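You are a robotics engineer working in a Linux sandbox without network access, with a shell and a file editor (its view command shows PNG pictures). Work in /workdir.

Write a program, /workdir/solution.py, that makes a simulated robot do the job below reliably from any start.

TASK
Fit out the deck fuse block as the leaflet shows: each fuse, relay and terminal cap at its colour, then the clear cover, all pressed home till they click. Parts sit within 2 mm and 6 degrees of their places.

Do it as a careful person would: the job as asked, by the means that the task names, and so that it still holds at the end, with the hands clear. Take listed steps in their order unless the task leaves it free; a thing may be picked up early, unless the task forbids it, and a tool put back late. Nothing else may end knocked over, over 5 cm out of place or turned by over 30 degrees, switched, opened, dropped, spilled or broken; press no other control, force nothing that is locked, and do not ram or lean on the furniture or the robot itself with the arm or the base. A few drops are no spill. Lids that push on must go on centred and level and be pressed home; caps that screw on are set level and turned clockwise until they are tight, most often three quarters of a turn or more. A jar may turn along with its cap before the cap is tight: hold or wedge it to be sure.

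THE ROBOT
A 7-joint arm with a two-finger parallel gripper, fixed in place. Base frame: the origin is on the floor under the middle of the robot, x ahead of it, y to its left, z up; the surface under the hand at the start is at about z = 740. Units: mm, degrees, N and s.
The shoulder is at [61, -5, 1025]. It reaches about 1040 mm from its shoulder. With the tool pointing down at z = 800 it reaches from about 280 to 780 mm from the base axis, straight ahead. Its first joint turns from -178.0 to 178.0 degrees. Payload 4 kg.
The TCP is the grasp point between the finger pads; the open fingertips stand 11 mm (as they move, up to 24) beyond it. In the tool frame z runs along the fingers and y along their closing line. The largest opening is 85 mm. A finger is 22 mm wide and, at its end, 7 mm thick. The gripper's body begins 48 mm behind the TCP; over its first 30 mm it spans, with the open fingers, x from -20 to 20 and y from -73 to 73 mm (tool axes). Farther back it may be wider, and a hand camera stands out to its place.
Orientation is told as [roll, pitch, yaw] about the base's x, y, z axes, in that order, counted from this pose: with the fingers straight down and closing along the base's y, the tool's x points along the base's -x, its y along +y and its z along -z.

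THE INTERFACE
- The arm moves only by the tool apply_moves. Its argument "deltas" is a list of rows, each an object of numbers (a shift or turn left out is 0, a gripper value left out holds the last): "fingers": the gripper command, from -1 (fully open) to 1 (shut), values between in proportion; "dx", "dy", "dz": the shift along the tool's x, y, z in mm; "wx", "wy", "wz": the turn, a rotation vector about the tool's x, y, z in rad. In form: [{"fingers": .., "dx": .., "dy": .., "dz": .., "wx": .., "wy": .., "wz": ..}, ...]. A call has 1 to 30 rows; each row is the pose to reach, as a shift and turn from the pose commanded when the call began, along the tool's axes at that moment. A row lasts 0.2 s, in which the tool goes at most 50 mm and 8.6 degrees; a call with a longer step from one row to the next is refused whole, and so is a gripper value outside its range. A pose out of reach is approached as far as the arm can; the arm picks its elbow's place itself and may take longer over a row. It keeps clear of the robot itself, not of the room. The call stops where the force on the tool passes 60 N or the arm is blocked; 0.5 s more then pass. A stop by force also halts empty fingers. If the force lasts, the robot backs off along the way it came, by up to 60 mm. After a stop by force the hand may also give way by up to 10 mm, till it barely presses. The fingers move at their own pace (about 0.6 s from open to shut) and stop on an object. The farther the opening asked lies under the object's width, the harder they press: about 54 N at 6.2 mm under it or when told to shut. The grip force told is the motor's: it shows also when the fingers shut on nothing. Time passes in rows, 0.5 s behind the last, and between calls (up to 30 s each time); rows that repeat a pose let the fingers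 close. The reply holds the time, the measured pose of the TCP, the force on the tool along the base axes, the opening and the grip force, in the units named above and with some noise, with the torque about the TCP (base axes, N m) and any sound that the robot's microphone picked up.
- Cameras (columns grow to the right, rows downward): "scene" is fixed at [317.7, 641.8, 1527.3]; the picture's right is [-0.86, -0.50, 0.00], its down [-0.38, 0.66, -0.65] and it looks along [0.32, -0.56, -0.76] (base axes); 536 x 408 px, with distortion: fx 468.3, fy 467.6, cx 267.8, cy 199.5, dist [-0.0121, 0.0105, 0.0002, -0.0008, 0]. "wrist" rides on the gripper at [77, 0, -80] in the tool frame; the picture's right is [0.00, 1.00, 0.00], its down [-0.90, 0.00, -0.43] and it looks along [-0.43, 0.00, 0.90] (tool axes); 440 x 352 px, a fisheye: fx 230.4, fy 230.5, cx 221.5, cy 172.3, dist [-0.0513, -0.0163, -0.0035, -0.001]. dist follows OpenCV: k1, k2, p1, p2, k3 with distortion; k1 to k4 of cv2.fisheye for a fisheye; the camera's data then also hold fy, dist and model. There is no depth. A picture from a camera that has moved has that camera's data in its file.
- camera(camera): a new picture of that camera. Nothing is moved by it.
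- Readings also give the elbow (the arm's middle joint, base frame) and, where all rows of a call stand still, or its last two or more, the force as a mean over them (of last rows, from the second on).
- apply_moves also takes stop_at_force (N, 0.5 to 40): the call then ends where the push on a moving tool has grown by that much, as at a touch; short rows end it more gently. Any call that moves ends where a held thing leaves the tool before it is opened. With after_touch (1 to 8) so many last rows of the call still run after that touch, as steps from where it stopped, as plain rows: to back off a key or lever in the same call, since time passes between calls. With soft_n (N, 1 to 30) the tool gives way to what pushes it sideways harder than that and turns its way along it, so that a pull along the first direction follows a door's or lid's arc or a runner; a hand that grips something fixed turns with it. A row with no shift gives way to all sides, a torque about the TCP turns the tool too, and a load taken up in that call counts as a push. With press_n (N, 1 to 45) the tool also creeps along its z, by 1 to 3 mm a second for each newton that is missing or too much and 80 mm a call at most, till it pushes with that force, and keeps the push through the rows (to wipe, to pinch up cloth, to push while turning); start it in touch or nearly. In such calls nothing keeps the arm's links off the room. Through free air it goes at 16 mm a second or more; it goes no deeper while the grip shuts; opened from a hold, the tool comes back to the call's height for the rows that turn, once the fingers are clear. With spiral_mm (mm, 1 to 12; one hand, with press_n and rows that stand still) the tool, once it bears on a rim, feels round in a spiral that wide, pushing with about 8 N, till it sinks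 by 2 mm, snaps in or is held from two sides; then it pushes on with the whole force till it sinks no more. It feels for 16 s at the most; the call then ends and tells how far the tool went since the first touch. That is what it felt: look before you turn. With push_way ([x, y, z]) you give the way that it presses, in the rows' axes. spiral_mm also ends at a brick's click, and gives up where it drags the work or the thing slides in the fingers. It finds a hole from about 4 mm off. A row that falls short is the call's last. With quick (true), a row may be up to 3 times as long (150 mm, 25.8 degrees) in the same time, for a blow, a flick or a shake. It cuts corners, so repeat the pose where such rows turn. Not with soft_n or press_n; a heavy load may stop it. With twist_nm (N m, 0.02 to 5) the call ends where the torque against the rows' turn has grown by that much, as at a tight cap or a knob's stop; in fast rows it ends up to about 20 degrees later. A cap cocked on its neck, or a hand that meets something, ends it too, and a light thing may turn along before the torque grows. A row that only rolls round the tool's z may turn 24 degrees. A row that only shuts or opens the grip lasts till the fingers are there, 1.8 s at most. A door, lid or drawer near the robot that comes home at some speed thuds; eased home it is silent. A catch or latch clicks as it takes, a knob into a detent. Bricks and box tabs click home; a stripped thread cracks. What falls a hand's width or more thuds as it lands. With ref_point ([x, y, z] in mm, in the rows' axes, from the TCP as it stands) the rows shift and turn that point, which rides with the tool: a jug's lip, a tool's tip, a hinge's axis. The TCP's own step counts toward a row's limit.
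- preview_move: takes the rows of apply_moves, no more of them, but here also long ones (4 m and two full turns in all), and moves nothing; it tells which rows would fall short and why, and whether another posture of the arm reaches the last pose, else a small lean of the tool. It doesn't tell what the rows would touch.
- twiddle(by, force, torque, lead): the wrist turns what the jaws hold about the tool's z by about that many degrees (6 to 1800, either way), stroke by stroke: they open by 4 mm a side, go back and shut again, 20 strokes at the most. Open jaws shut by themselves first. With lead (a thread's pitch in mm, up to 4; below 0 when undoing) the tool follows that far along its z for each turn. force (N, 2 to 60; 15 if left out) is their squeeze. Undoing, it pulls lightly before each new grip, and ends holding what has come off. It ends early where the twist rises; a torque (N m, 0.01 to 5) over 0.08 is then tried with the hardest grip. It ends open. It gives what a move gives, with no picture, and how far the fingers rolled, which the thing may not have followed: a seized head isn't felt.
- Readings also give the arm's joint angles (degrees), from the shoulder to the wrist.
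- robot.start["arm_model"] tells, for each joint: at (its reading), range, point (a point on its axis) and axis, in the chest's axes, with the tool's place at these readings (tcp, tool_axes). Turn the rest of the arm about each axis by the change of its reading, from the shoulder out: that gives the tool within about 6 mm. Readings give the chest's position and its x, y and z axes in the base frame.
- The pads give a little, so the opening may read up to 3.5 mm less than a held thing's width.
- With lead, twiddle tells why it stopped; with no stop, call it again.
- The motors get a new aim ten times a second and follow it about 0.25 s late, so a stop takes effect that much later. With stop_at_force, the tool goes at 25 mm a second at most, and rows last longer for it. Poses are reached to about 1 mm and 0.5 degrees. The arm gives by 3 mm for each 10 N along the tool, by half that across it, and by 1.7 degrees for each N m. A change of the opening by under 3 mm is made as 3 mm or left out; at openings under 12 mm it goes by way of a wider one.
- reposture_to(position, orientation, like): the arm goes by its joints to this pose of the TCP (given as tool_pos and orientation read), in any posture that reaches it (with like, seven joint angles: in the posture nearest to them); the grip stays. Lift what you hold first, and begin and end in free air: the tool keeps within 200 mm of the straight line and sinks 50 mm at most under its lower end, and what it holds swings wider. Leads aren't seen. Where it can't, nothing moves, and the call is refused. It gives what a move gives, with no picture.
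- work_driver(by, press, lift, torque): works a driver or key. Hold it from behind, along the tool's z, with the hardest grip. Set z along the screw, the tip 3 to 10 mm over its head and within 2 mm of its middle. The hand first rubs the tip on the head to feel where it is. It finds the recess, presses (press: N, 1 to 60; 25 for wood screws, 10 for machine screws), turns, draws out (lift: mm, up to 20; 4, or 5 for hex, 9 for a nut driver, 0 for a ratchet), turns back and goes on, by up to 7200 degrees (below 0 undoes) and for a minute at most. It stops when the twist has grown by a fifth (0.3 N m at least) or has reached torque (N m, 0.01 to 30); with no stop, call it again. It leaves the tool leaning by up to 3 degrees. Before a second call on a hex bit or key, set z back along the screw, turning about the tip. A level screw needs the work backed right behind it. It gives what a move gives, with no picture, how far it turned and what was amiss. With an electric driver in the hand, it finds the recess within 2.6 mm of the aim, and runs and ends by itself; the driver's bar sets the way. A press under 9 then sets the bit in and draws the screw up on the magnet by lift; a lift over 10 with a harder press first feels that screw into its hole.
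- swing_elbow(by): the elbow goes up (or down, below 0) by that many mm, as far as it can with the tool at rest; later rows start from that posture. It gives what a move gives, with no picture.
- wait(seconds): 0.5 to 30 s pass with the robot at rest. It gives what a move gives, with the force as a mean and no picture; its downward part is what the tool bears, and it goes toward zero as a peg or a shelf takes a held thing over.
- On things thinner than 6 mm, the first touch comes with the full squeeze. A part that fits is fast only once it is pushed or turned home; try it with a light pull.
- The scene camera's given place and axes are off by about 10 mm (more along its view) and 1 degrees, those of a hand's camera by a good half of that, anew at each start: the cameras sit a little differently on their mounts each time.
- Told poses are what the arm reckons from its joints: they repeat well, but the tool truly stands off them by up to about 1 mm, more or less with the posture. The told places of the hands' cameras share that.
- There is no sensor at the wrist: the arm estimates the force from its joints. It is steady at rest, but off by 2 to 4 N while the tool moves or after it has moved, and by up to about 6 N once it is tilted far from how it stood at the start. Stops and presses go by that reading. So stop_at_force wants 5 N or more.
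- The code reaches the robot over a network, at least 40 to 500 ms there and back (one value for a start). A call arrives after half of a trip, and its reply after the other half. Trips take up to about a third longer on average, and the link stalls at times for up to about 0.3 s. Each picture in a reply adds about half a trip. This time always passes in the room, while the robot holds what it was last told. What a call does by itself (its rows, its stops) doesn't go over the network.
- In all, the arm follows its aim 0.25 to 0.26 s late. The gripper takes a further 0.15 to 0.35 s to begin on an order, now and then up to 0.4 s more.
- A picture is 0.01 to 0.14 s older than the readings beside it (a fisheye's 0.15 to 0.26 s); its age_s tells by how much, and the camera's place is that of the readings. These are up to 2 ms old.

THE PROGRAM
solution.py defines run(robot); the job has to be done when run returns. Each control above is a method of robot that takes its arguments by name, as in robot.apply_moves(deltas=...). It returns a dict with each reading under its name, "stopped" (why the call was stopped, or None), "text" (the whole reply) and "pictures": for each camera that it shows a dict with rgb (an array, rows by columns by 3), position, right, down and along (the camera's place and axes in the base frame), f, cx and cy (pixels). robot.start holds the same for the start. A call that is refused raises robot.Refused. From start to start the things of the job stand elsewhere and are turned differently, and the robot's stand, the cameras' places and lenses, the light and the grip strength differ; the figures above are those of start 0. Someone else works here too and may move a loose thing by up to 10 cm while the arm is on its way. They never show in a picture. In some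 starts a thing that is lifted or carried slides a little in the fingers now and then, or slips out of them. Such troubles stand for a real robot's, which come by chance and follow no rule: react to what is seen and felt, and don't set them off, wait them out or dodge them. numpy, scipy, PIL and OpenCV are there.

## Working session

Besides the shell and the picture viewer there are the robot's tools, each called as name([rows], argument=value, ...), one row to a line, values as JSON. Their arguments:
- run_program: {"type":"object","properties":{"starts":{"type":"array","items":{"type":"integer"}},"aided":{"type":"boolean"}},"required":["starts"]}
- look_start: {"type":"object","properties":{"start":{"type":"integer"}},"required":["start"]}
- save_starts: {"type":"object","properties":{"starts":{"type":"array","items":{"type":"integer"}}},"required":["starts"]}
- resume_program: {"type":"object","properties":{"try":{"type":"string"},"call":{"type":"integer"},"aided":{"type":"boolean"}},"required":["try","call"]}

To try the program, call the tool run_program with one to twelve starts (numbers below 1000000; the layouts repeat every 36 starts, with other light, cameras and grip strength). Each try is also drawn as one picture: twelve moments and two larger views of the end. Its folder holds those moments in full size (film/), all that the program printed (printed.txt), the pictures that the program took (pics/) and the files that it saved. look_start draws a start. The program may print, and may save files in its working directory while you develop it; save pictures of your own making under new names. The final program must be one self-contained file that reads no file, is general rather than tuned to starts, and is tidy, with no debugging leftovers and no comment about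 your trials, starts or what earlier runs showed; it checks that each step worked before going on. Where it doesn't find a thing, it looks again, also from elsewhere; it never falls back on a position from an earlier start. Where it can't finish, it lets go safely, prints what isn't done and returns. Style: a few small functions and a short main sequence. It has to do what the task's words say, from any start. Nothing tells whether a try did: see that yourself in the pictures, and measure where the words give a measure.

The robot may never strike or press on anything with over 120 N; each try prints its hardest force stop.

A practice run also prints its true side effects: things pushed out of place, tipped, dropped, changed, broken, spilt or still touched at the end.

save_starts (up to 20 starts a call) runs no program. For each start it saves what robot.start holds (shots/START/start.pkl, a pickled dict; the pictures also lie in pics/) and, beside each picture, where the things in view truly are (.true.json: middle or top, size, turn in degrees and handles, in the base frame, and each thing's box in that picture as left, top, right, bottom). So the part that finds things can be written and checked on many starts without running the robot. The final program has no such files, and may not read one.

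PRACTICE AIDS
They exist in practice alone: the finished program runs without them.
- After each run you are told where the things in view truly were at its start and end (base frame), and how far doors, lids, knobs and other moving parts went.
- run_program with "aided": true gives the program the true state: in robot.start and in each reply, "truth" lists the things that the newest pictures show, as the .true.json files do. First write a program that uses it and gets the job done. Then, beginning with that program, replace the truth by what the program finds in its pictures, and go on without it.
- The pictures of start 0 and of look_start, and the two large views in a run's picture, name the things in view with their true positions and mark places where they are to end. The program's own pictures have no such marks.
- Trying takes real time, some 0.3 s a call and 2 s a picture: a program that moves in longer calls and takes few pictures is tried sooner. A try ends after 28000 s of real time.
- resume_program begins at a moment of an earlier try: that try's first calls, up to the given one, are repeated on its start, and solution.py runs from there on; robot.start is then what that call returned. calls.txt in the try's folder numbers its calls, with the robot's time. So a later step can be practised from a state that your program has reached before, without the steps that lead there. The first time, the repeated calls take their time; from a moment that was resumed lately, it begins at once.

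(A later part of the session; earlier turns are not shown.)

```bash
cd /workdir; cat p/a_geo.py p/b_model.py p/c_arm.py
```

```text
import contextlib
import itertools
from dataclasses import dataclass

import cv2
import numpy as np
from scipy import ndimage
from scipy.optimize import linear_sum_assignment
from scipy.spatial.distance import cdist
from scipy.spatial.transform import Rotation

# ---------------------------------------------------------------- poses and boxes

X, Y, Z = np.eye(3)
SIGNS = np.array(list(itertools.product((-1, 1), repeat=3)), float)
inv = np.linalg.inv


def length(v):
    return np.sqrt(dot(v, v))


def unit(v):
    return v / (length(v)[..., None] + 1e-12)


def dot(a, b):
    return np.einsum('...i,...i', a, b)


def frame(axes, origin):
    pose = np.zeros(np.broadcast_shapes(np.shape(axes)[:-2], np.shape(origin)[:-1]) + (4, 4))
    pose[..., :3, :3], pose[..., :3, 3], pose[..., 3, 3] = axes, origin, 1
    return pose


def shift(*xyz):
    return frame(np.eye(3), xyz if len(xyz) == 3 else xyz[0])


def turn(axis, degrees):
    return frame(Rotation.from_rotvec(np.radians(degrees)[..., None] * axis).as_matrix(), np.zeros(3))


def origin(pose):
    return pose[..., :3, 3]


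def apply(pose, points):
    return points @ np.swapaxes(pose[..., :3, :3], -1, -2) + pose[..., None, :3, 3]


def nudged(pose, step):
    """The pose shifted by step[:3] and turned about its own origin by the rotation vector step[3:]."""
    return frame(Rotation.from_rotvec(step[..., 3:]).as_matrix() @ pose[..., :3, :3], origin(pose) + step[..., :3])


def step_between(a, b):
    """The step that nudges pose a to pose b."""
    spin = Rotation.from_matrix(b[..., :3, :3] @ np.swapaxes(a[..., :3, :3], -1, -2)).as_rotvec()
    return np.concatenate([origin(b) - origin(a), spin], -1)


def apart(a, b):
    """Distance (mm) and angle (degrees) between poses."""
    step = step_between(a, b)
    return length(step[..., :3]), np.degrees(length(step[..., 3:]))


def lean(direction):
    """Degrees from straight up."""
    return np.degrees(np.arccos(np.clip(direction[..., 2], -1, 1)))


def bearing(direction):
    return np.degrees(np.arctan2(direction[..., 1], direction[..., 0]))


class Solid:
    """A union of boxes, each with a pose and half sizes."""

    def __init__(self, poses=(), halves=()):
        self.poses, self.halves = np.reshape(poses, (-1, 4, 4)), np.reshape(halves, (-1, 3))

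    def __add__(self, other):
        return Solid(np.concatenate([self.poses, other.poses]), np.concatenate([self.halves, other.halves]))

    def __getitem__(self, which):
        return Solid(self.poses[which], self.halves[which])

    def at(self, pose):
        return Solid(pose @ self.poses, self.halves)

    def grown(self, by):
        return Solid(self.poses, np.maximum(self.halves + by, 0))

    def corners(self):
        return apply(self.poses, SIGNS * self.halves[:, None]).reshape(-1, 3)

    def distances(self, points):
        """From each box (rows) to each point (columns)."""
        return length(np.maximum(np.abs(apply(inv(self.poses), points)) - self.halves[:, None], 0))

    def near(self, point, radius):
        return self[self.distances(point[None])[:, 0] < radius]

    def hides(self, eye, points):
        """Which of the points lie in or behind a box, seen from the eye."""
        back = inv(self.poses)
        start = apply(back, eye[None])
        way = apply(back, points.reshape(-1, 3)) - start + 1e-9
        a, b = (-self.halves[:, None] - start) / way, (self.halves[:, None] - start) / way
        enter, leave = np.minimum(a, b).max(2), np.maximum(a, b).min(2)
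        return ((enter < leave) & (enter < 1) & (leave > 0)).any(0).reshape(points.shape[:-1])

    def gaps(self, poses, other, most=15.0):
        """The room between each of these boxes and the other solid, for each pose; below 0 where they overlap."""
        mine = (np.reshape(poses, (-1, 1, 4, 4)) @ self.poses).reshape(-1, 4, 4)
        halves = np.tile(self.halves, (len(mine) // len(self.halves), 1))
        j, i = np.nonzero(cdist(origin(other.poses), origin(mine)) < length(other.halves)[:, None] + length(halves) + most)
        relative = inv(other.poses)[j] @ mine[i]
        own = np.swapaxes(relative[:, :3, :3], 1, 2)
        beside = np.abs(dot(own, origin(relative)[:, None])) - halves[i] - dot(np.abs(own), other.halves[j, None])
        close = beside.max(1) < most
        i, j, relative, own = i[close], j[close], relative[close], own[close]
        crossed = np.cross(own[:, :, None], np.eye(3)).reshape(-1, 9, 3)
        axes = unit(np.concatenate([own, np.broadcast_to(np.eye(3), own.shape), crossed], 1))
        spans = dot(np.abs(axes @ relative[:, :3, :3]), halves[i, None]) + dot(np.abs(axes), other.halves[j, None])
        room = np.where(length(axes) > 0.5, np.abs(dot(axes, origin(relative)[:, None])) - spans, -np.inf)
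        gaps = np.full(len(mine), float(most))
        np.minimum.at(gaps, i, room.max(1))
        return gaps.reshape(-1, len(self.halves))


def box(x, y, z):
    """A box from its ranges; a single number is a size about 0."""
    ranges = np.array([(-v / 2, v / 2) if np.isscalar(v) else sorted(v) for v in (x, y, z)])
    return Solid(shift(ranges.mean(1)), np.diff(ranges).T / 2)


def union(solids):
    return sum(solids, Solid())


def copies(solid, places):
    return union(solid.at(shift(x, y, 0)) for x, y in places)


def box_edges(solid, count):
    """Points along the boxes' edges; each with the edge's direction and the normals of its two faces."""
    rows = []
    for pose, half in zip(solid.poses, solid.halves):
        axes = pose[:3, :3].T
        for k, a, b in itertools.product(range(3), (-1, 1), (-1, 1)):
            i, j = (k + 1) % 3, (k + 2) % 3
            for t in (np.arange(count) + 0.5) / count * 1.8 - 0.9:
                point = origin(pose) + t * half[k] * axes[k] + a * half[i] * axes[i] + b * half[j] * axes[j]
                rows.append([point, axes[k], a * axes[i], b * axes[j]])
    return np.array(rows)


def ring_edges(x, y, z, radius, face, count=24):
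    rays = turn(Z, np.arange(count) * 360 / count)[:, :3, 0]
    return np.array([[np.array([x, y, z]) + radius * ray, np.cross(Z, ray), ray, face * Z] for ray in rays])


def moved(edges, pose):
    """Edges or face points (n, k, 3: a point, then directions) at one pose or at many."""
    out = (edges.reshape(-1, 3) @ np.swapaxes(pose[..., :3, :3], -1, -2)).reshape(pose.shape[:-2] + edges.shape)
    out[..., 0, :] += pose[..., None, :3, 3]
    return out
# ---------------------------------------------------------------- the hand and the kit

DOWN = turn(Y, 180)
OPEN = 85.0


def tip(opening):
    """How far the fingertips stand beyond the TCP."""
    return np.sqrt(57.5 ** 2 - (opening / 2 - 5.7) ** 2) - 33


def fingers(opening):
    """The pads, their backings, the links that carry them and the palm."""
    half, end = opening / 2, tip(opening)
    return union(box(wide, (side * half, side * (half + thick)), (end - top, end - bottom))
                 for wide, thick, top, bottom in ((22, 7.5, 37.5, 0), (16, 13.5, 40, 6), (28, 27, 58, 36))
                 for side in (-1, 1)) + box(40, 150, (-90, end - 58))


def pad_edges(opening):
    """The lines on the two pads that the hand's camera sees best."""
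    half, end, rows = opening / 2, tip(opening), []
    for y in (-Y, Y):
        for first, last in (((11, 1.55, -35), (11, 1.55, -8)), ((11, 6.8, -35), (11, 6.8, -18)),
                            ((-11, 0.15, -35), (-11, 0.15, -8)), ((-6, 0.7, 0.9), (6, 0.7, 0.9)),
                            ((11, 3, -37.8), (11, 6, -37.8))):
            points = (np.linspace(first, last, 6) + (0, half, end)) * (X + y + Z)
            rows += [[point, unit(points[-1] - points[0]), X, unit(X - y - Z)] for point in points]
    return np.array(rows)


def hand(opening):
    camera = box(28, 44, 28).at(shift(84, 0, -106) @ turn(Y, -25)) + box((0, 84), 92, (-178, -141))
    return (fingers(opening) + camera + box(78, 88, (-150, -75)) + box((-58, 75), 36, (-125, -86))
            + box(96, 96, (-360, -150)))


# The kit's frame lies in the middle of the block's white face, with y from the studs to the fuses.
BLOCK_HEIGHT, MAT = 773.0, -24.0
FUSE_SOCKETS = [(x, y) for x in (26, -26) for y in (100, 75, 50, 25, 0)]
RELAY_SOCKETS = [(46, -55), (0, -55), (-46, -55)]
STUDS = [(32, -106), (-32, -106)]
FUSE_HOLDERS = [(x, 191 + 36 * i) for x in (-115, -45) for i in range(5)]
RELAY_HOLDERS = [(45, 196 + 62 * i) for i in range(3)]
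PLATE = box(149.2, 259.5, (-18, 0))
SOCKETS = copies(box(33.8, 11.1, (0, 13.5)), FUSE_SOCKETS) + copies(box(33.9, 29.4, (0, 13.3)), RELAY_SOCKETS)
HOLDERS = (copies(box(37.6, 15.1, (MAT, -10.3)), FUSE_HOLDERS) + copies(box(34.3, 30, (MAT, -10.3)), RELAY_HOLDERS))
KIT = (box((-195, 135), 840, (MAT - 9, MAT)) + box(168, 280, (MAT, -18)) + PLATE + SOCKETS + HOLDERS
       + copies(box(6, 6, (0, 24)), STUDS) + copies(box(9.5, 5.7, (0, 6)), itertools.product((-40.5, 40.5), (-13, 113))))
TABLE = box(1400, 2000, (MAT - 60, MAT - 9))
LEAFLET = box((0, 200), 660, (0, 300)).at(shift(158, 0, MAT - 9) @ turn(Y, 15))
BASKET = box((-192, 102), (444, 680), (MAT - 9, MAT + 52))
LABELS = box_edges(copies(box(14, 21.8, (-0.01, 0)), [(x / 26 * 58, y) for x, y in FUSE_SOCKETS]), 3)
RIM = box_edges(KIT[0].grown(-0.4), 40)
KIT_EDGES = np.vstack([box_edges(PLATE, 24), box_edges(SOCKETS + HOLDERS, 4), LABELS[LABELS[:, 2:, 2].sum(1) > 0.5],
                       RIM[RIM[:, 2:, 2].sum(1) > 0.5] + [0.4 * Z, 0 * Z, 0 * Z, 0 * Z]]
                      + [ring_edges(x, y, 0, 17, 1) for x, y in STUDS])


MAT_BLUE, DARK, LIGHT, WOOD, BLUE, GREEN, YELLOW, ORANGE, RED = 2 ** np.arange(9)
METAL, ANY = DARK | LIGHT, 511
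COLOURS = {BLUE: 'blue', YELLOW: 'yellow', ORANGE: 'orange', GREEN: 'green', RED: 'red', LIGHT: 'grey', DARK: 'black'}
SCENERY = ([(box((-260, 160), 900, (MAT - 10, MAT - 9)), WOOD), (KIT[0], MAT_BLUE), (KIT[1], METAL | MAT_BLUE),
            (PLATE, METAL), (KIT[-4:], METAL), (copies(box(16, (-12, 112), 0.1), [(-58, 0), (58, 0)]), ANY),
            (copies(box(34, 34, (0, 4.5)) + box(8, 8, (0, 25)), STUDS), ANY), (BASKET, ANY),
            (box((160, 500), 900, (MAT - 10, MAT - 9)), WOOD | LIGHT), (box((-175, 90), (443, 444), (MAT, MAT + 50)), LIGHT),
            (copies(box(44, (180, 346), (MAT, MAT + 0.1)), [(-115, 0), (-45, 0)]), MAT_BLUE | DARK)]
           + [(SOCKETS[i], METAL) for i in range(13)] + [(HOLDERS[i], WOOD) for i in range(13)])


class Kind:
    """A sort of part. Its frame lies in the middle of the body, with z up when it is seated."""

    def __init__(self, name, body, edges, twins, rests, holders=(), pins=Solid(), lettering=Solid(), shell=Solid()):
        self.name, self.body, self.edges, self.twins = name, body, edges, np.array(twins)
        self.pins, self.lettering, self.solid = pins, lettering, body.grown(0.3) + pins + shell
        self.rests = np.array([shift(0, 0, MAT - self.solid.at(rest).corners()[:, 2].min()) @ rest for rest in rests])
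        self.holders = shift(np.reshape([(x, y, body.halves[0, 2] - 10.3) for x, y in holders], (-1, 3)))


def prism_edges(radius, bottom, top, count=24):
    sides = [[radius * turned[:3, 0] + z * Z, Z, *(turned @ turn(Z, np.array([-180, 180]) / count))[:, :3, 0]]
             for turned in turn(Z, np.arange(count) * 360 / count) for z in np.linspace(bottom, top, 5)[1:-1]]
    return np.vstack([sides, ring_edges(0, 0, bottom, radius, -1, 12), ring_edges(0, 0, top, radius, 1, 12)])


def cylinder(radius, bottom, top):
    return union(box(1.96 * radius, 0.8 * radius, (bottom, top)).at(turn(Z, angle)) for angle in (0, 45, 90, 135))


FACES_DOWN = np.vstack([turn(X, [0, 180, 90, -90]), turn(Y, [90, -90])])
FUSE = Kind('fuse', box(28.7, 8.5, 21.2), box_edges(box(28.7, 8.5, 21.2), 4), FACES_DOWN[[0, 1, 4, 5]], FACES_DOWN[2:4],
            FUSE_HOLDERS, copies(box(8, 0.8, (-23.3, -10.6)), [(-8.15, 0), (8.15, 0)]), box(16, 8, (10.6, 10.7)))
RELAY = Kind('relay', box(27.3, 27.3, 24.3), box_edges(box(27.3, 27.3, 24.3), 4),
             np.vstack([FACES_DOWN, FACES_DOWN @ turn(Z, 90)]), FACES_DOWN[1:], RELAY_HOLDERS,
             copies(box(6.3, 0.8, (-23.9, -12.2)), 7.4 * SIGNS[:4, 1:]), box(21, 21, (12.2, 12.3)))
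CAP = Kind('cap', cylinder(10.7, -12.2, 9.3) + cylinder(8.7, 9.3, 11.7), prism_edges(10.8, -12.3, 10), FACES_DOWN,
           FACES_DOWN[:3])
COVER = Kind('cover', box(10.8, 47.5, 19), box_edges(box(10.8, 47.5, 19), 5), FACES_DOWN[:2], FACES_DOWN[:1],
             shell=box(98, 139, (-52.3, -11)))

# For each kind, in the leaflet's order: its colours, its seats, and the spots where the block shows their colours.
STEPS = [(FUSE, np.repeat([BLUE, YELLOW, ORANGE, GREEN, RED], 2), [(x, y, 24.1) for x, y in FUSE_SOCKETS],
          [(x / 26 * 58, y, 0.5) for x, y in FUSE_SOCKETS]),
         (RELAY, [LIGHT, DARK, DARK], [(x, y, 25.8) for x, y in RELAY_SOCKETS], [(x, y, 14) for x, y in RELAY_SOCKETS]),
         (CAP, [DARK, RED], [(x, y, 18.5) for x, y in STUDS], [(x * 1.45, y, 0.5) for x, y in STUDS]),
         (COVER, [DARK], [(0, 50, 52.3)], [(0, 50, 0.5)])]
# ---------------------------------------------------------------- the arm

UPPER_ARM, FOREARM, WRIST = 420.8, 314.4, 309.5
# The arm gives by at least so many mm for each newton of an upward load, and by this share of that toward its base.
GIVE, SPREAD = 0.6, 0.33


class Trouble(Exception):
    """A step didn't work."""


def check(stop):
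    if stop:
        raise Trouble(stop)


class Arm:
    """Moves the tool to poses in the kit's frame and keeps the newest readings."""

    def __init__(self, robot):
        self.robot, self.opening, self.kit, self.clicks = robot, OPEN, np.eye(4), 0
        self.read(robot.start)
        self.command = self.reading
        points = np.array(robot.start['arm_model']['point'])
        self.shoulder = np.r_[points[0, :2], points[1, 2]] + robot.start['chest position']

    def read(self, reply):
        axes = Rotation.from_euler('xyz', reply['orientation'], degrees=True).as_matrix()
        self.reading = frame(axes, reply['tool_pos']) @ DOWN
        self.force, self.width = reply['ft_force'] @ self.kit[:3, :3], reply['grip_width']
        self.reply = reply
        self.clicks += 'snap' in str(reply.get('heard'))

    @property
    def pose(self):
        return inv(self.kit) @ self.reading

    @property
    def aim(self):
        return inv(self.kit) @ self.command

    def above(self, pose):
        return self.pose[2, 3] - pose[2, 3]

    def outward(self, point):
        return unit((point - apply(inv(self.kit), self.shoulder[None])[0]) * (1, 1, 0))

    def joints(self, poses):
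        """Joint angles (degrees; without the third, which stays 0) with the elbow up."""
        poses = self.kit @ poses
        wrist = origin(poses) - WRIST * poses[..., :3, 2] - self.shoulder
        far = length(wrist)
        swing = np.arctan2(wrist[..., 1], wrist[..., 0])
        elbow = np.arccos(np.clip((far ** 2 - UPPER_ARM ** 2 - FOREARM ** 2) / (2 * UPPER_ARM * FOREARM), -1, 1))
        lift = np.arccos(wrist[..., 2] / far) - np.arctan2(FOREARM * np.sin(elbow), UPPER_ARM + FOREARM * np.cos(elbow))
        rest = turn(Y, -np.degrees(lift + elbow)) @ turn(Z, -np.degrees(swing)) @ poses
        return np.degrees(np.stack([swing, lift, elbow, np.arctan2(rest[..., 1, 2], rest[..., 0, 2]),
                                    np.arccos(rest[..., 2, 2]), np.arctan2(-rest[..., 2, 1], rest[..., 2, 0])], -1))

    def poses(self, joints):
        swing, lift, elbow, roll, bend, spin = joints.T
        upper = inv(self.kit) @ shift(self.shoulder) @ turn(Z, swing) @ turn(Y, lift) @ shift(0, 0, UPPER_ARM)
        return (upper @ turn(Y, elbow) @ shift(0, 0, FOREARM) @ turn(Z, roll) @ turn(Y, bend) @ turn(Z, spin + 180)
                @ shift(0, 0, WRIST))

    def strain(self, poses):
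        """0 for an easy posture, growing toward the joints' limits, endless beyond them."""
        _, _, elbow, roll, bend, spin = np.moveaxis(self.joints(poses), -1, 0)
        shares = np.stack([(45 - elbow) / 30, (elbow - 120) / 20, (35 - bend) / 22, (bend - 97) / 15,
                           (np.abs(spin) - 125) / 38, (np.abs(roll) - 90) / 40])
        return np.where(shares.max(0) > 1, np.inf, (np.maximum(shares, 0) ** 2).sum(0))

    def call(self, control, goal, **arguments):
        """Returns why the call was refused or cut short, or None."""
        try:
            self.read(control(**arguments))
        except self.robot.Refused as refusal:
            return str(refusal)
        stop = self.reply['stopped'] or ('out of reach' if 'out of reach' in self.reply['text'] else None)
        self.command = self.reading if stop else goal
        return stop

    def send(self, poses, **options):
        """One row for each pose."""
        for first in range(0, len(poses), 30):
            chunk = self.kit @ np.array(poses[first:first + 30])
            rows = [dict(zip(('dx', 'dy', 'dz', 'wx', 'wy', 'wz'), step.tolist()), fingers=1 - 2 * self.opening / OPEN)
                    for step in step_between(np.eye(4), inv(self.command) @ chunk)]
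            stop = self.call(self.robot.apply_moves, chunk[-1], deltas=rows, **options)
            if stop:
                return stop

    def follow(self, path, pace=45.0, **options):
        """Along a dense path from the present aim, by at most pace mm a row, ending at rest."""
        path = np.concatenate([self.aim[None], path])
        distances, angles = apart(path[:-1], path[1:])
        rows = np.r_[0, np.cumsum(np.maximum(distances / pace, angles / 8) + 1e-9)]
        marks = np.interp(np.linspace(0, rows[-1], int(rows[-1]) + 2)[1:-1], rows, np.arange(len(path)))
        between = [nudged(path[int(m)], m % 1 * step_between(path[int(m)], path[int(m) + 1])) for m in marks]
        return self.send(between + [path[-1]] * 3, **options)

    def line(self, goal, pace=45.0, **options):
        return self.follow(goal[None], pace, **options)

    def reach(self, goal, pace=45.0, **options):
        """Moves by as much as the measured pose is off the goal."""
        return self.line(nudged(self.aim, step_between(self.pose, goal)), pace, **options)

    def feel(self, goal, pace, force):
        """Moves toward the goal till something resists with that force. Returns whether it did."""
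        stop = self.reach(goal, pace, stop_at_force=force)
        check(stop if 'as was asked' not in str(stop) else None)
        return bool(stop)

    def settle(self, goal):
        for _ in range(2):
            distance, angle = apart(self.pose, goal)
            if distance > 0.6 or angle > 0.6:
                check(self.reach(goal))

    def grip(self, opening):
        self.opening = float(opening)
        return self.send([self.aim] * 2)

    def swing(self, start, goal):
        """A dense path on which the joints turn evenly and the tool doesn't sag."""
        share = np.linspace(0, 1, 25)
        path = self.poses(self.joints(start) * (1 - share[:, None]) + self.joints(goal) * share[:, None])
        path[:, 2, 3] = np.maximum(path[:, 2, 3], start[2, 3] * (1 - share) + goal[2, 3] * share)
        path[0], path[-1] = start, goal
        return path

    def reposture(self, goal):
        swing, lift, elbow, roll, bend, spin = self.joints(goal).tolist()
        goal = self.kit @ goal
        angles = Rotation.from_matrix((goal @ DOWN)[:3, :3]).as_euler('xyz', degrees=True)
        return self.call(self.robot.reposture_to, goal, position=origin(goal).tolist(), orientation=angles.tolist(),
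                         like=[swing, lift, 0, elbow, -roll, bend, -spin])
```

```bash
cd /workdir; cat p/d_view.py p/e_find.py
```

```text
# ---------------------------------------------------------------- pictures

# Tints are logs of red and of blue over green, less the mat's.
TINTS = {MAT_BLUE: [(0, 0), (0.06, -0.04)], LIGHT: [(0.21, -0.17), (0.27, -0.25)], WOOD: [(0.44, -0.46), (0.53, -0.62)],
         BLUE: [(-0.35, 0.3), (0, 0.26)], GREEN: [(-0.7, -0.75), (-0.25, -0.55)], YELLOW: [(0.35, -1), (0.4, -1.6)],
         ORANGE: [(0.8, -0.7), (0.82, -1), (0.95, -1.5)], RED: [(0.85, -0.15), (1.2, -0.4), (1.5, -0.3)]}


def told_pose(picture):
    axes = np.transpose([picture['right'], picture['down'], picture['along']])
    return frame(Rotation.from_matrix(axes).as_matrix(), picture['position'])


class Camera:
    """The hand's fisheye; its mount is its pose in the tool frame, as told and as found."""

    def __init__(self, picture, tool):
        self.told_mount = self.mount = inv(tool) @ told_pose(picture)
        self.focus = np.array([picture['f'], picture['fy']])
        self.middle = np.array([picture['cx'], picture['cy']])
        self.bending = np.r_[picture['dist'][3::-1], 1]
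        height, width = picture['rgb'].shape[:2]
        spread = (np.stack(np.meshgrid(np.arange(width), np.arange(height)), -1) - self.middle) / self.focus
        table = np.linspace(0, 1.2, 200)
        angle = np.interp(length(spread), table * np.polyval(self.bending, table ** 2), table)[..., None]
        self.rays = np.concatenate([unit(spread) * np.sin(angle), np.cos(angle)], -1)
        self.field = np.pad(length(spread)[3:-3, 3:-3] < 0.92, 3)

    def project(self, points):
        aside = np.hypot(points[..., 0], points[..., 1]) + 1e-9
        angle = np.minimum(np.arctan2(aside, points[..., 2]), 1.4)
        scale = angle * np.polyval(self.bending, angle ** 2) / aside
        return points[..., :2] * scale[..., None] * self.focus + self.middle


def sample(image, pixels, smooth=cv2.INTER_LINEAR):
    flat = pixels.reshape(-1, 2).astype(np.float32)
    padded = np.pad(flat, ((0, 1024 - len(flat) % 1024), (0, 0))).reshape(-1, 1024, 2)
    values = cv2.remap(image, padded, None, smooth).reshape((-1,) + image.shape[2:])
    return values[:len(flat)].reshape(pixels.shape[:-1] + image.shape[2:])


class View:
    """One picture. All is in the kit's frame, whose pose in the base frame each picture finds for itself."""

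    def __init__(self, camera, picture, kit, opening):
        self.camera, self.opening = camera, opening
        self.reading = told_pose(picture) @ inv(camera.told_mount)
        self.rgb = picture['rgb'].astype(np.float32)
        self.field = camera.field.astype(np.float32)
        self.place(kit)

    def place(self, kit):
        self.kit, self.tool = kit, inv(kit) @ self.reading
        self.pose = self.tool @ self.camera.mount
        self.eye = origin(self.pose)
        self.fingers = fingers(self.opening).at(self.tool)

    def project(self, points):
        return self.camera.project((points - self.eye) @ self.pose[:3, :3])

    def sees(self, points, solid):
        seen = sample(self.field, self.project(points)) > 0.99
        seen[seen] = ~(solid + self.fingers.grown(1.5)).hides(self.eye, points[seen])
        return seen

    def tell_hues(self):
        """Gives each pixel its hue, judged against the mat's colour."""
        logs = np.log(cv2.GaussianBlur(self.rgb, None, 0.6) + 8)
        colour = np.dstack([(logs - logs[..., 1:2])[..., ::2], logs.mean(2)])
        spots = lattice(8, 19, 50, 0) + (-30, 0, MAT + 0.5)
        found = sample(colour, self.project(spots[self.sees(spots, KIT)]))
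        bluish = found[found[:, 1] - found[:, 0] > 0.2]
        if len(bluish) > 30:
            self.camera.mat = np.median(bluish, 0)
        colour -= self.camera.mat
        misses = np.array([np.min([length(colour[..., :2] - tint) for tint in tints], 0) for tints in TINTS.values()])
        hues = np.array(list(TINTS), np.int16)[np.argmin(misses, 0)]
        mat, wood, grey = hues == MAT_BLUE, hues == WOOD, hues == LIGHT
        ground = np.float32((mat | wood) & self.camera.field & (colour[..., 2] > -0.9))
        sums = cv2.blur(np.dstack([ground * colour[..., 2], ground]), (71, 71))
        shade = colour[..., 2] - sums[..., 0] / (sums[..., 1] + 0.01) - 2.5 * (colour[..., 0] - colour[..., 1]) * mat
        hues[grey & (shade < -0.2) | mat & (shade < -1.05)] = DARK
        hues[(mat | wood) & (shade < -0.7)] |= DARK
        hues[wood & (misses[list(TINTS).index(ORANGE)] < 0.25)] |= ORANGE
        hues[grey & ndimage.maximum_filter(mat, 5) & ndimage.maximum_filter(wood, 5)] |= MAT_BLUE | WOOD
        self.hues = hues

    def cast(self, solid):
        """A window of the picture that holds the solid, and there the distance to it; endless beside it."""
        pixels = self.project(apply(solid.poses, lattice(1, 1, 1, 1) * solid.halves[:, None])).reshape(-1, 2)
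        margin = 2 + 0.1 * np.ptp(pixels, axis=0)
        (left, top), (right, bottom) = np.maximum([pixels.min(0) - margin, pixels.max(0) + margin], 0).astype(int)
        window = np.s_[top:bottom, left:right]
        rays = self.camera.rays[window]
        depth = np.full(rays.shape[:2], np.inf)
        for pose, half in zip(inv(solid.poses) @ self.pose, solid.halves):
            way = np.tensordot(pose[:3, :3], rays, (1, 2)) + 1e-9
            middle, spread = -origin(pose)[:, None, None] / way, half[:, None, None] / np.abs(way)
            enter, leave = (middle - spread).max(0), (middle + spread).min(0)
            depth = np.where((0 < enter) & (enter < leave), np.minimum(enter, depth), depth)
        return window, depth

    def normals(self, edges):
        """For edge points: the pixel, the outward normal there, and how far a shift moves it along that (px/mm)."""
        points, outward = edges[..., 0, :], edges[..., 2, :] + edges[..., 3, :]
        across = unit(np.cross(edges[..., 1, :], points - self.eye))
        across *= np.sign(dot(across, outward))[..., None]
        pixels = self.project(points)
        along = unit(self.project(points + 0.1 * edges[..., 1, :]) - pixels)
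        normal = along[..., ::-1] * (-1, 1)
        gain = dot(self.project(points + 0.1 * across) - pixels, normal)[..., None] * 10
        return pixels, normal * np.sign(gain), across * np.abs(gain)

    def facing(self, edges):
        """How squarely the more and the less turned-up face of each edge looks at the camera."""
        cosines = dot(edges[..., 2:, :], unit(self.eye - edges[..., :1, :]))
        return cosines.max(-1), cosines.min(-1)

    def showing(self, edges, solid):
        """The edge points that should show as sharp lines."""
        more, less = self.facing(edges)
        edges = edges[(more > 0.12) & ((less < -0.02) | (less > 0.25))]
        return edges[self.sees(edges[:, 0] + 0.5 * (edges[:, 2] + edges[:, 3]), solid)]

    def contrast(self, edges, shifts):
        """How much the picture changes across the edges, at each shift of them."""
        across = 1.5 * self.normals(edges)[1]
        pixels = self.project(edges[:, 0] + shifts[:, None])
        return np.minimum(length(sample(self.rgb, pixels + across) - sample(self.rgb, pixels - across)), 70).sum(1)

    def match(self, edges, reach):
        """The picture's edges within reach px of the model's: px/mm for shifts, offsets (px) and weights."""
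        pixels, normal, gain = self.normals(edges)
        offsets = np.arange(-reach - 0.75, reach + 0.8, 0.25)
        profile = sample(self.rgb, pixels[:, None] + normal[:, None] * offsets[:, None], cv2.INTER_CUBIC)
        slope, offsets = length(profile[:, 4:] - profile[:, :-4]), offsets[3:-3]
        before, here, after = slope[:, :-2], slope[:, 1:-1], slope[:, 2:]
        peaks = here * ((here >= before) & (here >= after))
        best = np.arange(len(edges)), np.argmax(peaks * np.exp(-0.85 * (offsets / reach) ** 2), 1)
        fine = 0.125 * (after[best] - before[best]) / np.maximum(2 * here[best] - before[best] - after[best], 1e-3)
        return gain, offsets[best[1]] + np.clip(fine, -0.13, 0.13), np.clip((peaks[best] - 4) / 20, 0, 1)


def lattice(spacing, *counts):
    return spacing * np.array(list(itertools.product(*(range(-count, count + 1) for count in counts))), float)


STEP_UNITS = np.array([1, 1, 1, 0.01, 0.01, 0.01])


def levers(edges, gain, centre):
    """How a step about the centre (turns in hundredths of a radian) moves edges in the picture."""
    return np.concatenate([gain, np.cross(edges[..., 0, :] - centre, gain) / 100], -1)


def robust_step(rows, offsets, weights, reach, damping):
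    step = np.zeros(rows.shape[1])
    for scale in (4, 1, 0.5, 0.25, 0.25):
        weighted = rows.T * weights / (1 + ((offsets - rows @ step) / (scale * reach)) ** 2)
        step = np.linalg.solve(weighted @ rows + damping, weighted @ offsets)
    return step * np.resize(STEP_UNITS, len(step))


def agreement(offsets, weights, least):
    return np.sum((weights > 0.2) & (np.abs(offsets) < 1)) / max(len(offsets), least)


LEVEL = np.array([1, 1, 1, 1e9, 1e9, 1])


def calibrate(views, loose):
    """Fits the camera's mount to the finger pads, and it and one pose of the kit to the kit's edges."""
    camera, shifts = views[0].camera, lattice(1.5, 10, 10, 10)
    votes = sum(view.contrast(moved(pad_edges(view.opening), view.tool), shifts @ view.tool[:3, :3].T) for view in views)
    camera.mount = shift(-shifts[np.argmax(votes)]) @ camera.mount
    register(views[0], loose, rough=True)
    kit = views[0].kit
    for reach in (6, 5, 4, 3, 2, 1.5, 1.25):
        rows, found = [], []
        for view in views:
            view.place(kit)
            pads = moved(pad_edges(view.opening), view.tool)
            for edges, weight, of_kit in ((pads, 1, 0), (view.showing(KIT_EDGES, KIT + loose), 0.05, 1)):
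                gain, offsets, weights = view.match(edges, reach if of_kit else min(reach, 3))
                own = -levers(edges, gain, view.eye) @ np.kron(np.eye(2), view.pose[:3, :3])
                rows.append(np.c_[levers(edges, gain, 0) * of_kit, own])
                found.append(np.c_[offsets, weights * weight])
        step = robust_step(np.vstack(rows), *np.vstack(found).T, reach, np.diag(np.r_[0.05 * LEVEL, [0.05] * 3, [2] * 3]))
        kit = kit @ nudged(np.eye(4), step[:6])
        camera.mount = camera.mount @ nudged(np.eye(4), step[6:])
    return kit


def register(view, loose, rough=False):
    """Fits the view's own pose of the kit; returns the share of the kit's edges that agree."""
    view.place(view.kit)
    if rough:
        shifts = lattice(1.5, 10, 10, 0)
        view.place(view.kit @ shift(shifts[np.argmax(view.contrast(view.showing(KIT_EDGES, KIT + loose), shifts))]))
    for reach in (5, 4, 3) * rough + (3, 2, 1.5, 1.25):
        edges = view.showing(KIT_EDGES, KIT + loose)
        gain, offsets, weights = view.match(edges, reach)
        below = view.eye * (1, 1, 0)
        step = robust_step(levers(edges, gain, below), offsets, weights, reach, np.diag(20 * LEVEL))
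        view.place(view.kit @ nudged(shift(below), step) @ shift(-below))
    return agreement(offsets, weights, 40)


def spot_block(view, height):
    """The block's rough pose from its pattern of white and black, or None."""
    plane = np.r_[view.eye[:2], height] + lattice(4, 130, 130, 0).reshape(261, 261, 3)
    picture = np.where(view.sees(plane, Solid()), sample(view.rgb.min(2), view.project(plane)), view.rgb.mean())
    best = 0.45, None
    for yaw in range(-180, 180, 4):
        points = apply(turn(Z, -yaw), lattice(4, 40, 40, 0))
        dark = (SOCKETS + copies(box(28, 28, 1), STUDS)).grown(2).distances(points).min(0) == 0
        pattern = 0.45 + 0.55 * (PLATE.distances(points)[0] == 0) - 0.9 * dark
        scores = cv2.matchTemplate(picture, pattern.reshape(81, 81).astype(np.float32), cv2.TM_CCOEFF_NORMED)
        _, score, _, (column, row) = cv2.minMaxLoc(scores)
        if score > best[0]:
            best = score, shift(plane[row + 40, column + 40]) @ turn(Z, yaw)
    return best[1]
# ---------------------------------------------------------------- finding the parts

# How much a fit is damped in each shift and turn.
FREE, FLAT = np.diag([1, 1, 1, 0.02, 0.02, 0.02]), np.diag([1, 1, 1e9, 1e9, 1e9, 0.02])


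class Part:
    """A part with the hues it may show, and its pose in the kit's frame while that is known."""

    def __init__(self, kind, colour, seats=()):
        self.kind, self.colour, self.seats = kind, colour, seats
        self.name = 'clear cover' if kind is COVER else f'{COLOURS[colour]} {kind.name}'
        self.hues = METAL if colour == LIGHT else colour
        self.pose, self.pressed, self.seated = None, False, False

    def looks(self, pose):
        pale = self.hues | METAL | (MAT_BLUE if self.colour == BLUE else WOOD)
        pieces = (self.kind.lettering, pale), (self.kind.body, self.hues), (self.kind.pins, METAL)
        return [(solid.at(pose), hues) for solid, hues in pieces if len(solid.poses)]


def list_parts(views):
    """The parts in the leaflet's order, each with the seats that are marked with its colour."""
    parts, pale = [], {BLUE: MAT_BLUE, ORANGE: WOOD}
    for view in views:
        view.tell_hues()
    for kind, colours, seats, marks in STEPS:
        patches = np.array(marks)[:, None] + lattice(2, 2, 4, 0)
        seen = np.hstack([sample(view.hues, view.project(patches), cv2.INTER_NEAREST) * view.sees(patches, KIT) for view in views])
        votes = np.transpose([np.sum(seen & (colour | pale.get(colour, 0)) > 0, 1) for colour in colours])
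        marked = np.array(colours)[linear_sum_assignment(votes, maximize=True)[1]]
        parts += [Part(kind, colour, shift(np.array(seats)[marked == colour])) for colour in colours]
    return parts


class Backdrop:
    """What a view should show: for each pixel the distance and the hues that may be there."""

    def __init__(self, view, things, under=None):
        self.view = view
        self.depth = under.depth.copy() if under else np.where(view.camera.field, 600, 0).astype(np.float32)
        self.hues = under.hues.copy() if under else np.full(view.hues.shape, ANY, np.int16)
        for solid, hues in things:
            window, depth = view.cast(solid)
            self.hues[window][depth < self.depth[window]] = hues
            self.depth[window] = np.minimum(depth, self.depth[window])

    def evidence(self, hues, window=np.s_[:]):
        """How much each pixel speaks for a thing of these hues in front of the backdrop."""
        seen = self.view.hues[window]
        fits, expected = seen & hues > 0, seen & self.hues[window] > 0
        return np.float32([[-0.2, -1], [1, 0]])[fits.astype(int), expected.astype(int)]

    def clear(self, points, pixels):
        return length(points - self.view.eye) < sample(self.depth, pixels, cv2.INTER_NEAREST) + 3

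    def showing(self, edges):
        edges = self.view.showing(edges, Solid())
        return edges[self.clear(edges[:, 0], self.view.project(edges[:, 0]))]

    def support(self, things):
        """The evidence at each pixel that the things would cover."""
        front = Backdrop(self.view, things, self)
        covered = np.nonzero(front.depth < self.depth)
        return self.evidence(front.hues[covered], covered)


def likely_spots(backs, part, spots, count):
    """The points of the grid where the views agree best that the part's colour is."""
    votes = 0
    for back in backs:
        pixels = back.view.project(spots)
        votes += sample(back.evidence(part.colour), pixels) * back.clear(spots, pixels)
    votes = ndimage.gaussian_filter(votes, 1, mode='constant')
    peaks = votes * (votes == ndimage.maximum_filter(votes, 7))
    return spots.reshape(-1, 3)[np.argsort(-peaks, None)[:count]]


def climb(backs, part, poses, blurs, damping=FREE):
    """Moves the poses till the part's outline holds as much evidence as it can."""
    for blur in blurs:
        pulls = [cv2.GaussianBlur(back.evidence(part.hues), None, blur) * 2 * blur for back in backs]
        for _ in range(4):
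            edges, stiffness, push = moved(part.kind.edges, poses), damping, 0
            for back, pull in zip(backs, pulls):
                more, less = back.view.facing(edges)
                pixels, _, gain = back.view.normals(edges)
                outline = (more > 0) & (less < 0) & back.clear(edges[..., 0, :], pixels)
                rows = levers(edges, gain, origin(poses)[:, None]) * outline[..., None]
                stiffness = stiffness + np.swapaxes(rows, 1, 2) @ rows
                push = push + np.swapaxes(rows, 1, 2) @ sample(pull, pixels)[..., None]
            poses = nudged(poses, np.linalg.solve(stiffness, push)[..., 0] * STEP_UNITS)
    return poses


def edge_matches(backs, part, pose, reach):
    rows, found = [], []
    for back in backs:
        edges = back.showing(moved(part.kind.edges, pose))
        gain, offsets, weights = back.view.match(edges, reach)
        rows.append(levers(edges, gain, origin(pose)))
        found.append(np.c_[offsets, weights])
    return np.vstack(rows), *np.vstack(found).T


def polish(backs, part, pose, damping=FREE):
    """Fits the part's edges to the pictures' edges."""
    for reach in (2.5, 2, 1.5, 1.25):
        pose = nudged(pose, robust_step(*edge_matches(backs, part, pose, reach), reach, damping))
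    return pose


def print_contrast(back, pose):
    """How much a relay's top shows two lines of print along its y, with a gap between them."""
    strokes = [back.showing(moved(np.array([[(x, y, 12.2), X, Z, -Z] for y in range(-8, 9, 2)]), pose)) for x in (-5, 0, 5)]
    return np.dot([0.5, -1, 0.5], [back.view.contrast(edges, np.zeros((1, 3)))[0] for edges in strokes])


def merit(backs, part, pose):
    """How well a pose agrees with the pictures' hues, edges and print, and how little it reaches into the kit."""
    score = sum(back.support(part.looks(pose)).sum() for back in backs)
    _, offsets, weights = edge_matches(backs, part, pose, 1.5)
    score += 6 * np.sum(np.minimum(2 * weights, 1) * np.exp(-(offsets / 0.7) ** 2) - 0.4)
    if part.kind is RELAY:
        score += 0.3 * sum(print_contrast(back, pose) for back in backs)
    sunk = -min(part.kind.body.gaps(pose, KIT).min(), part.kind.solid.gaps(pose, KIT[0] + TABLE).min())
    return score / len(backs) + 30 * (part.kind in (CAP, COVER)) * pose[2, 2] - 15 * max(sunk - 1.5, 0)


def settled(part, pose):
    """The nearest pose in which the part rests flat on the mat or the table."""
    rest = max(part.kind.rests, key=lambda rest: dot(rest[2, :3], pose[2, :3]))
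    spin = pose[:3, :3] @ rest[:3, :3].T
    yaw = np.degrees(np.arctan2(spin[1, 0] - spin[0, 1], spin[0, 0] + spin[1, 1]))
    beside = KIT[0].distances(origin(pose)[None] * (1, 1, 0) + MAT * Z)[0, 0] > 0
    return shift(*origin(pose)[:2], -9 * beside) @ turn(Z, yaw) @ rest


def resting(part, pose):
    return np.allclose(settled(part, pose), pose, atol=0.05)


def watching(backs, point, count=8):
    """The backdrops of the nearest views that have the point in sight."""
    around = point + lattice(12, 1, 1, 0) + 5 * Z
    seeing = [back for back in backs if back.clear(around, back.view.project(around)).sum() > 3]
    return sorted(seeing, key=lambda back: length(back.view.eye - point))[:count]


def fit(backs, part, spot):
    """The part's best pose about the spot, and its merit."""
    backs = watching(backs, spot)
    if len(backs) < 2:
        return -np.inf, None
    poses = climb(backs, part, frame(Rotation.random(24, 1).as_matrix(), spot), (4, 3, 2))
    poses = sorted(poses, key=lambda pose: -sum(back.support(part.looks(pose)).sum() for back in backs))[:2]
    poses = climb(backs, part, np.vstack([pose @ part.kind.twins for pose in poses]), (3, 2, 1.5, 1))
    held = [polish(backs, part, pose) for pose in part.kind.holders if length(origin(pose) - spot) < 20]
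    flat = [polish(backs, part, settled(part, pose), FLAT) for pose in poses]
    free = [polish(backs, part, pose) for pose in poses]
    return max(((merit(backs, part, pose) + bonus, pose) for poses, bonus in ((held, 20), (flat, 20), (free, 0))
                for pose in poses), key=lambda pair: pair[0])


def with_parts(backs, parts):
    things = [piece for part in parts if part.pose is not None for piece in part.looks(part.pose)]
    return [Backdrop(back.view, things, back) for back in backs]


def doubt(backs, part, pose):
    """The greatest share of the part's pixels that one of the views speaks against."""
    supports = [back.support(part.looks(pose)) for back in backs]
    return max(np.sum(support < -0.5) / (len(support) + 200) for support in supports)


def refit(back, part):
    """The part's pose, shifted and turned on the level if one view from above speaks clearly for that."""
    if lean(unit(back.view.eye - origin(part.pose))) > 55:
        return part.pose
    poses = [polish([back], part, pose, FLAT) for pose in (part.pose, *climb([back], part, part.pose[None], (3, 2, 1), FLAT))]
    return max([part.pose] + poses, key=lambda pose: merit([back], part, pose) - 25 * apart(pose, part.pose)[0])


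SPOTS = (lattice(5, 46, 88, 8) + (-30, 0, 10)).reshape(93, 177, 17, 3)


def locate(backs, parts):
    """Checks the loose parts' poses against the views, and looks for those that aren't known."""
    for part in parts:
        near = watching(backs, origin(part.pose)) if part.pose is not None and not part.seated else []
        near = with_parts(near, [other for other in parts if other is not part])
        if near and doubt(near, part, part.pose) > 0.3:
            part.pose = None
        elif len(near) > 2 and length(near[2].view.eye - origin(part.pose)) < 230:
            again = [part.pose] + [polish(near, part, pose) for pose in climb(near, part, part.pose[None], (2, 1))]
            part.pose = max(again + [polish(near, part, settled(part, again[1]), FLAT)],
                            key=lambda pose: merit(near, part, pose) + 20 * resting(part, pose))
    backs = with_parts(backs, parts)
    for part in sorted((part for part in parts if part.pose is None), key=lambda part: -np.prod(part.kind.solid.halves[0])):
        fits = [fit(backs, part, spot) for spot in likely_spots(backs, part, SPOTS, 3 if part.colour & (DARK | RED) else 1)]
        score, pose = max(fits, key=lambda pair: pair[0])
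        if score > 100 and doubt(watching(backs, origin(pose)), part, pose) < 0.4:
            part.pose = pose
            backs = with_parts(backs, [part])
```

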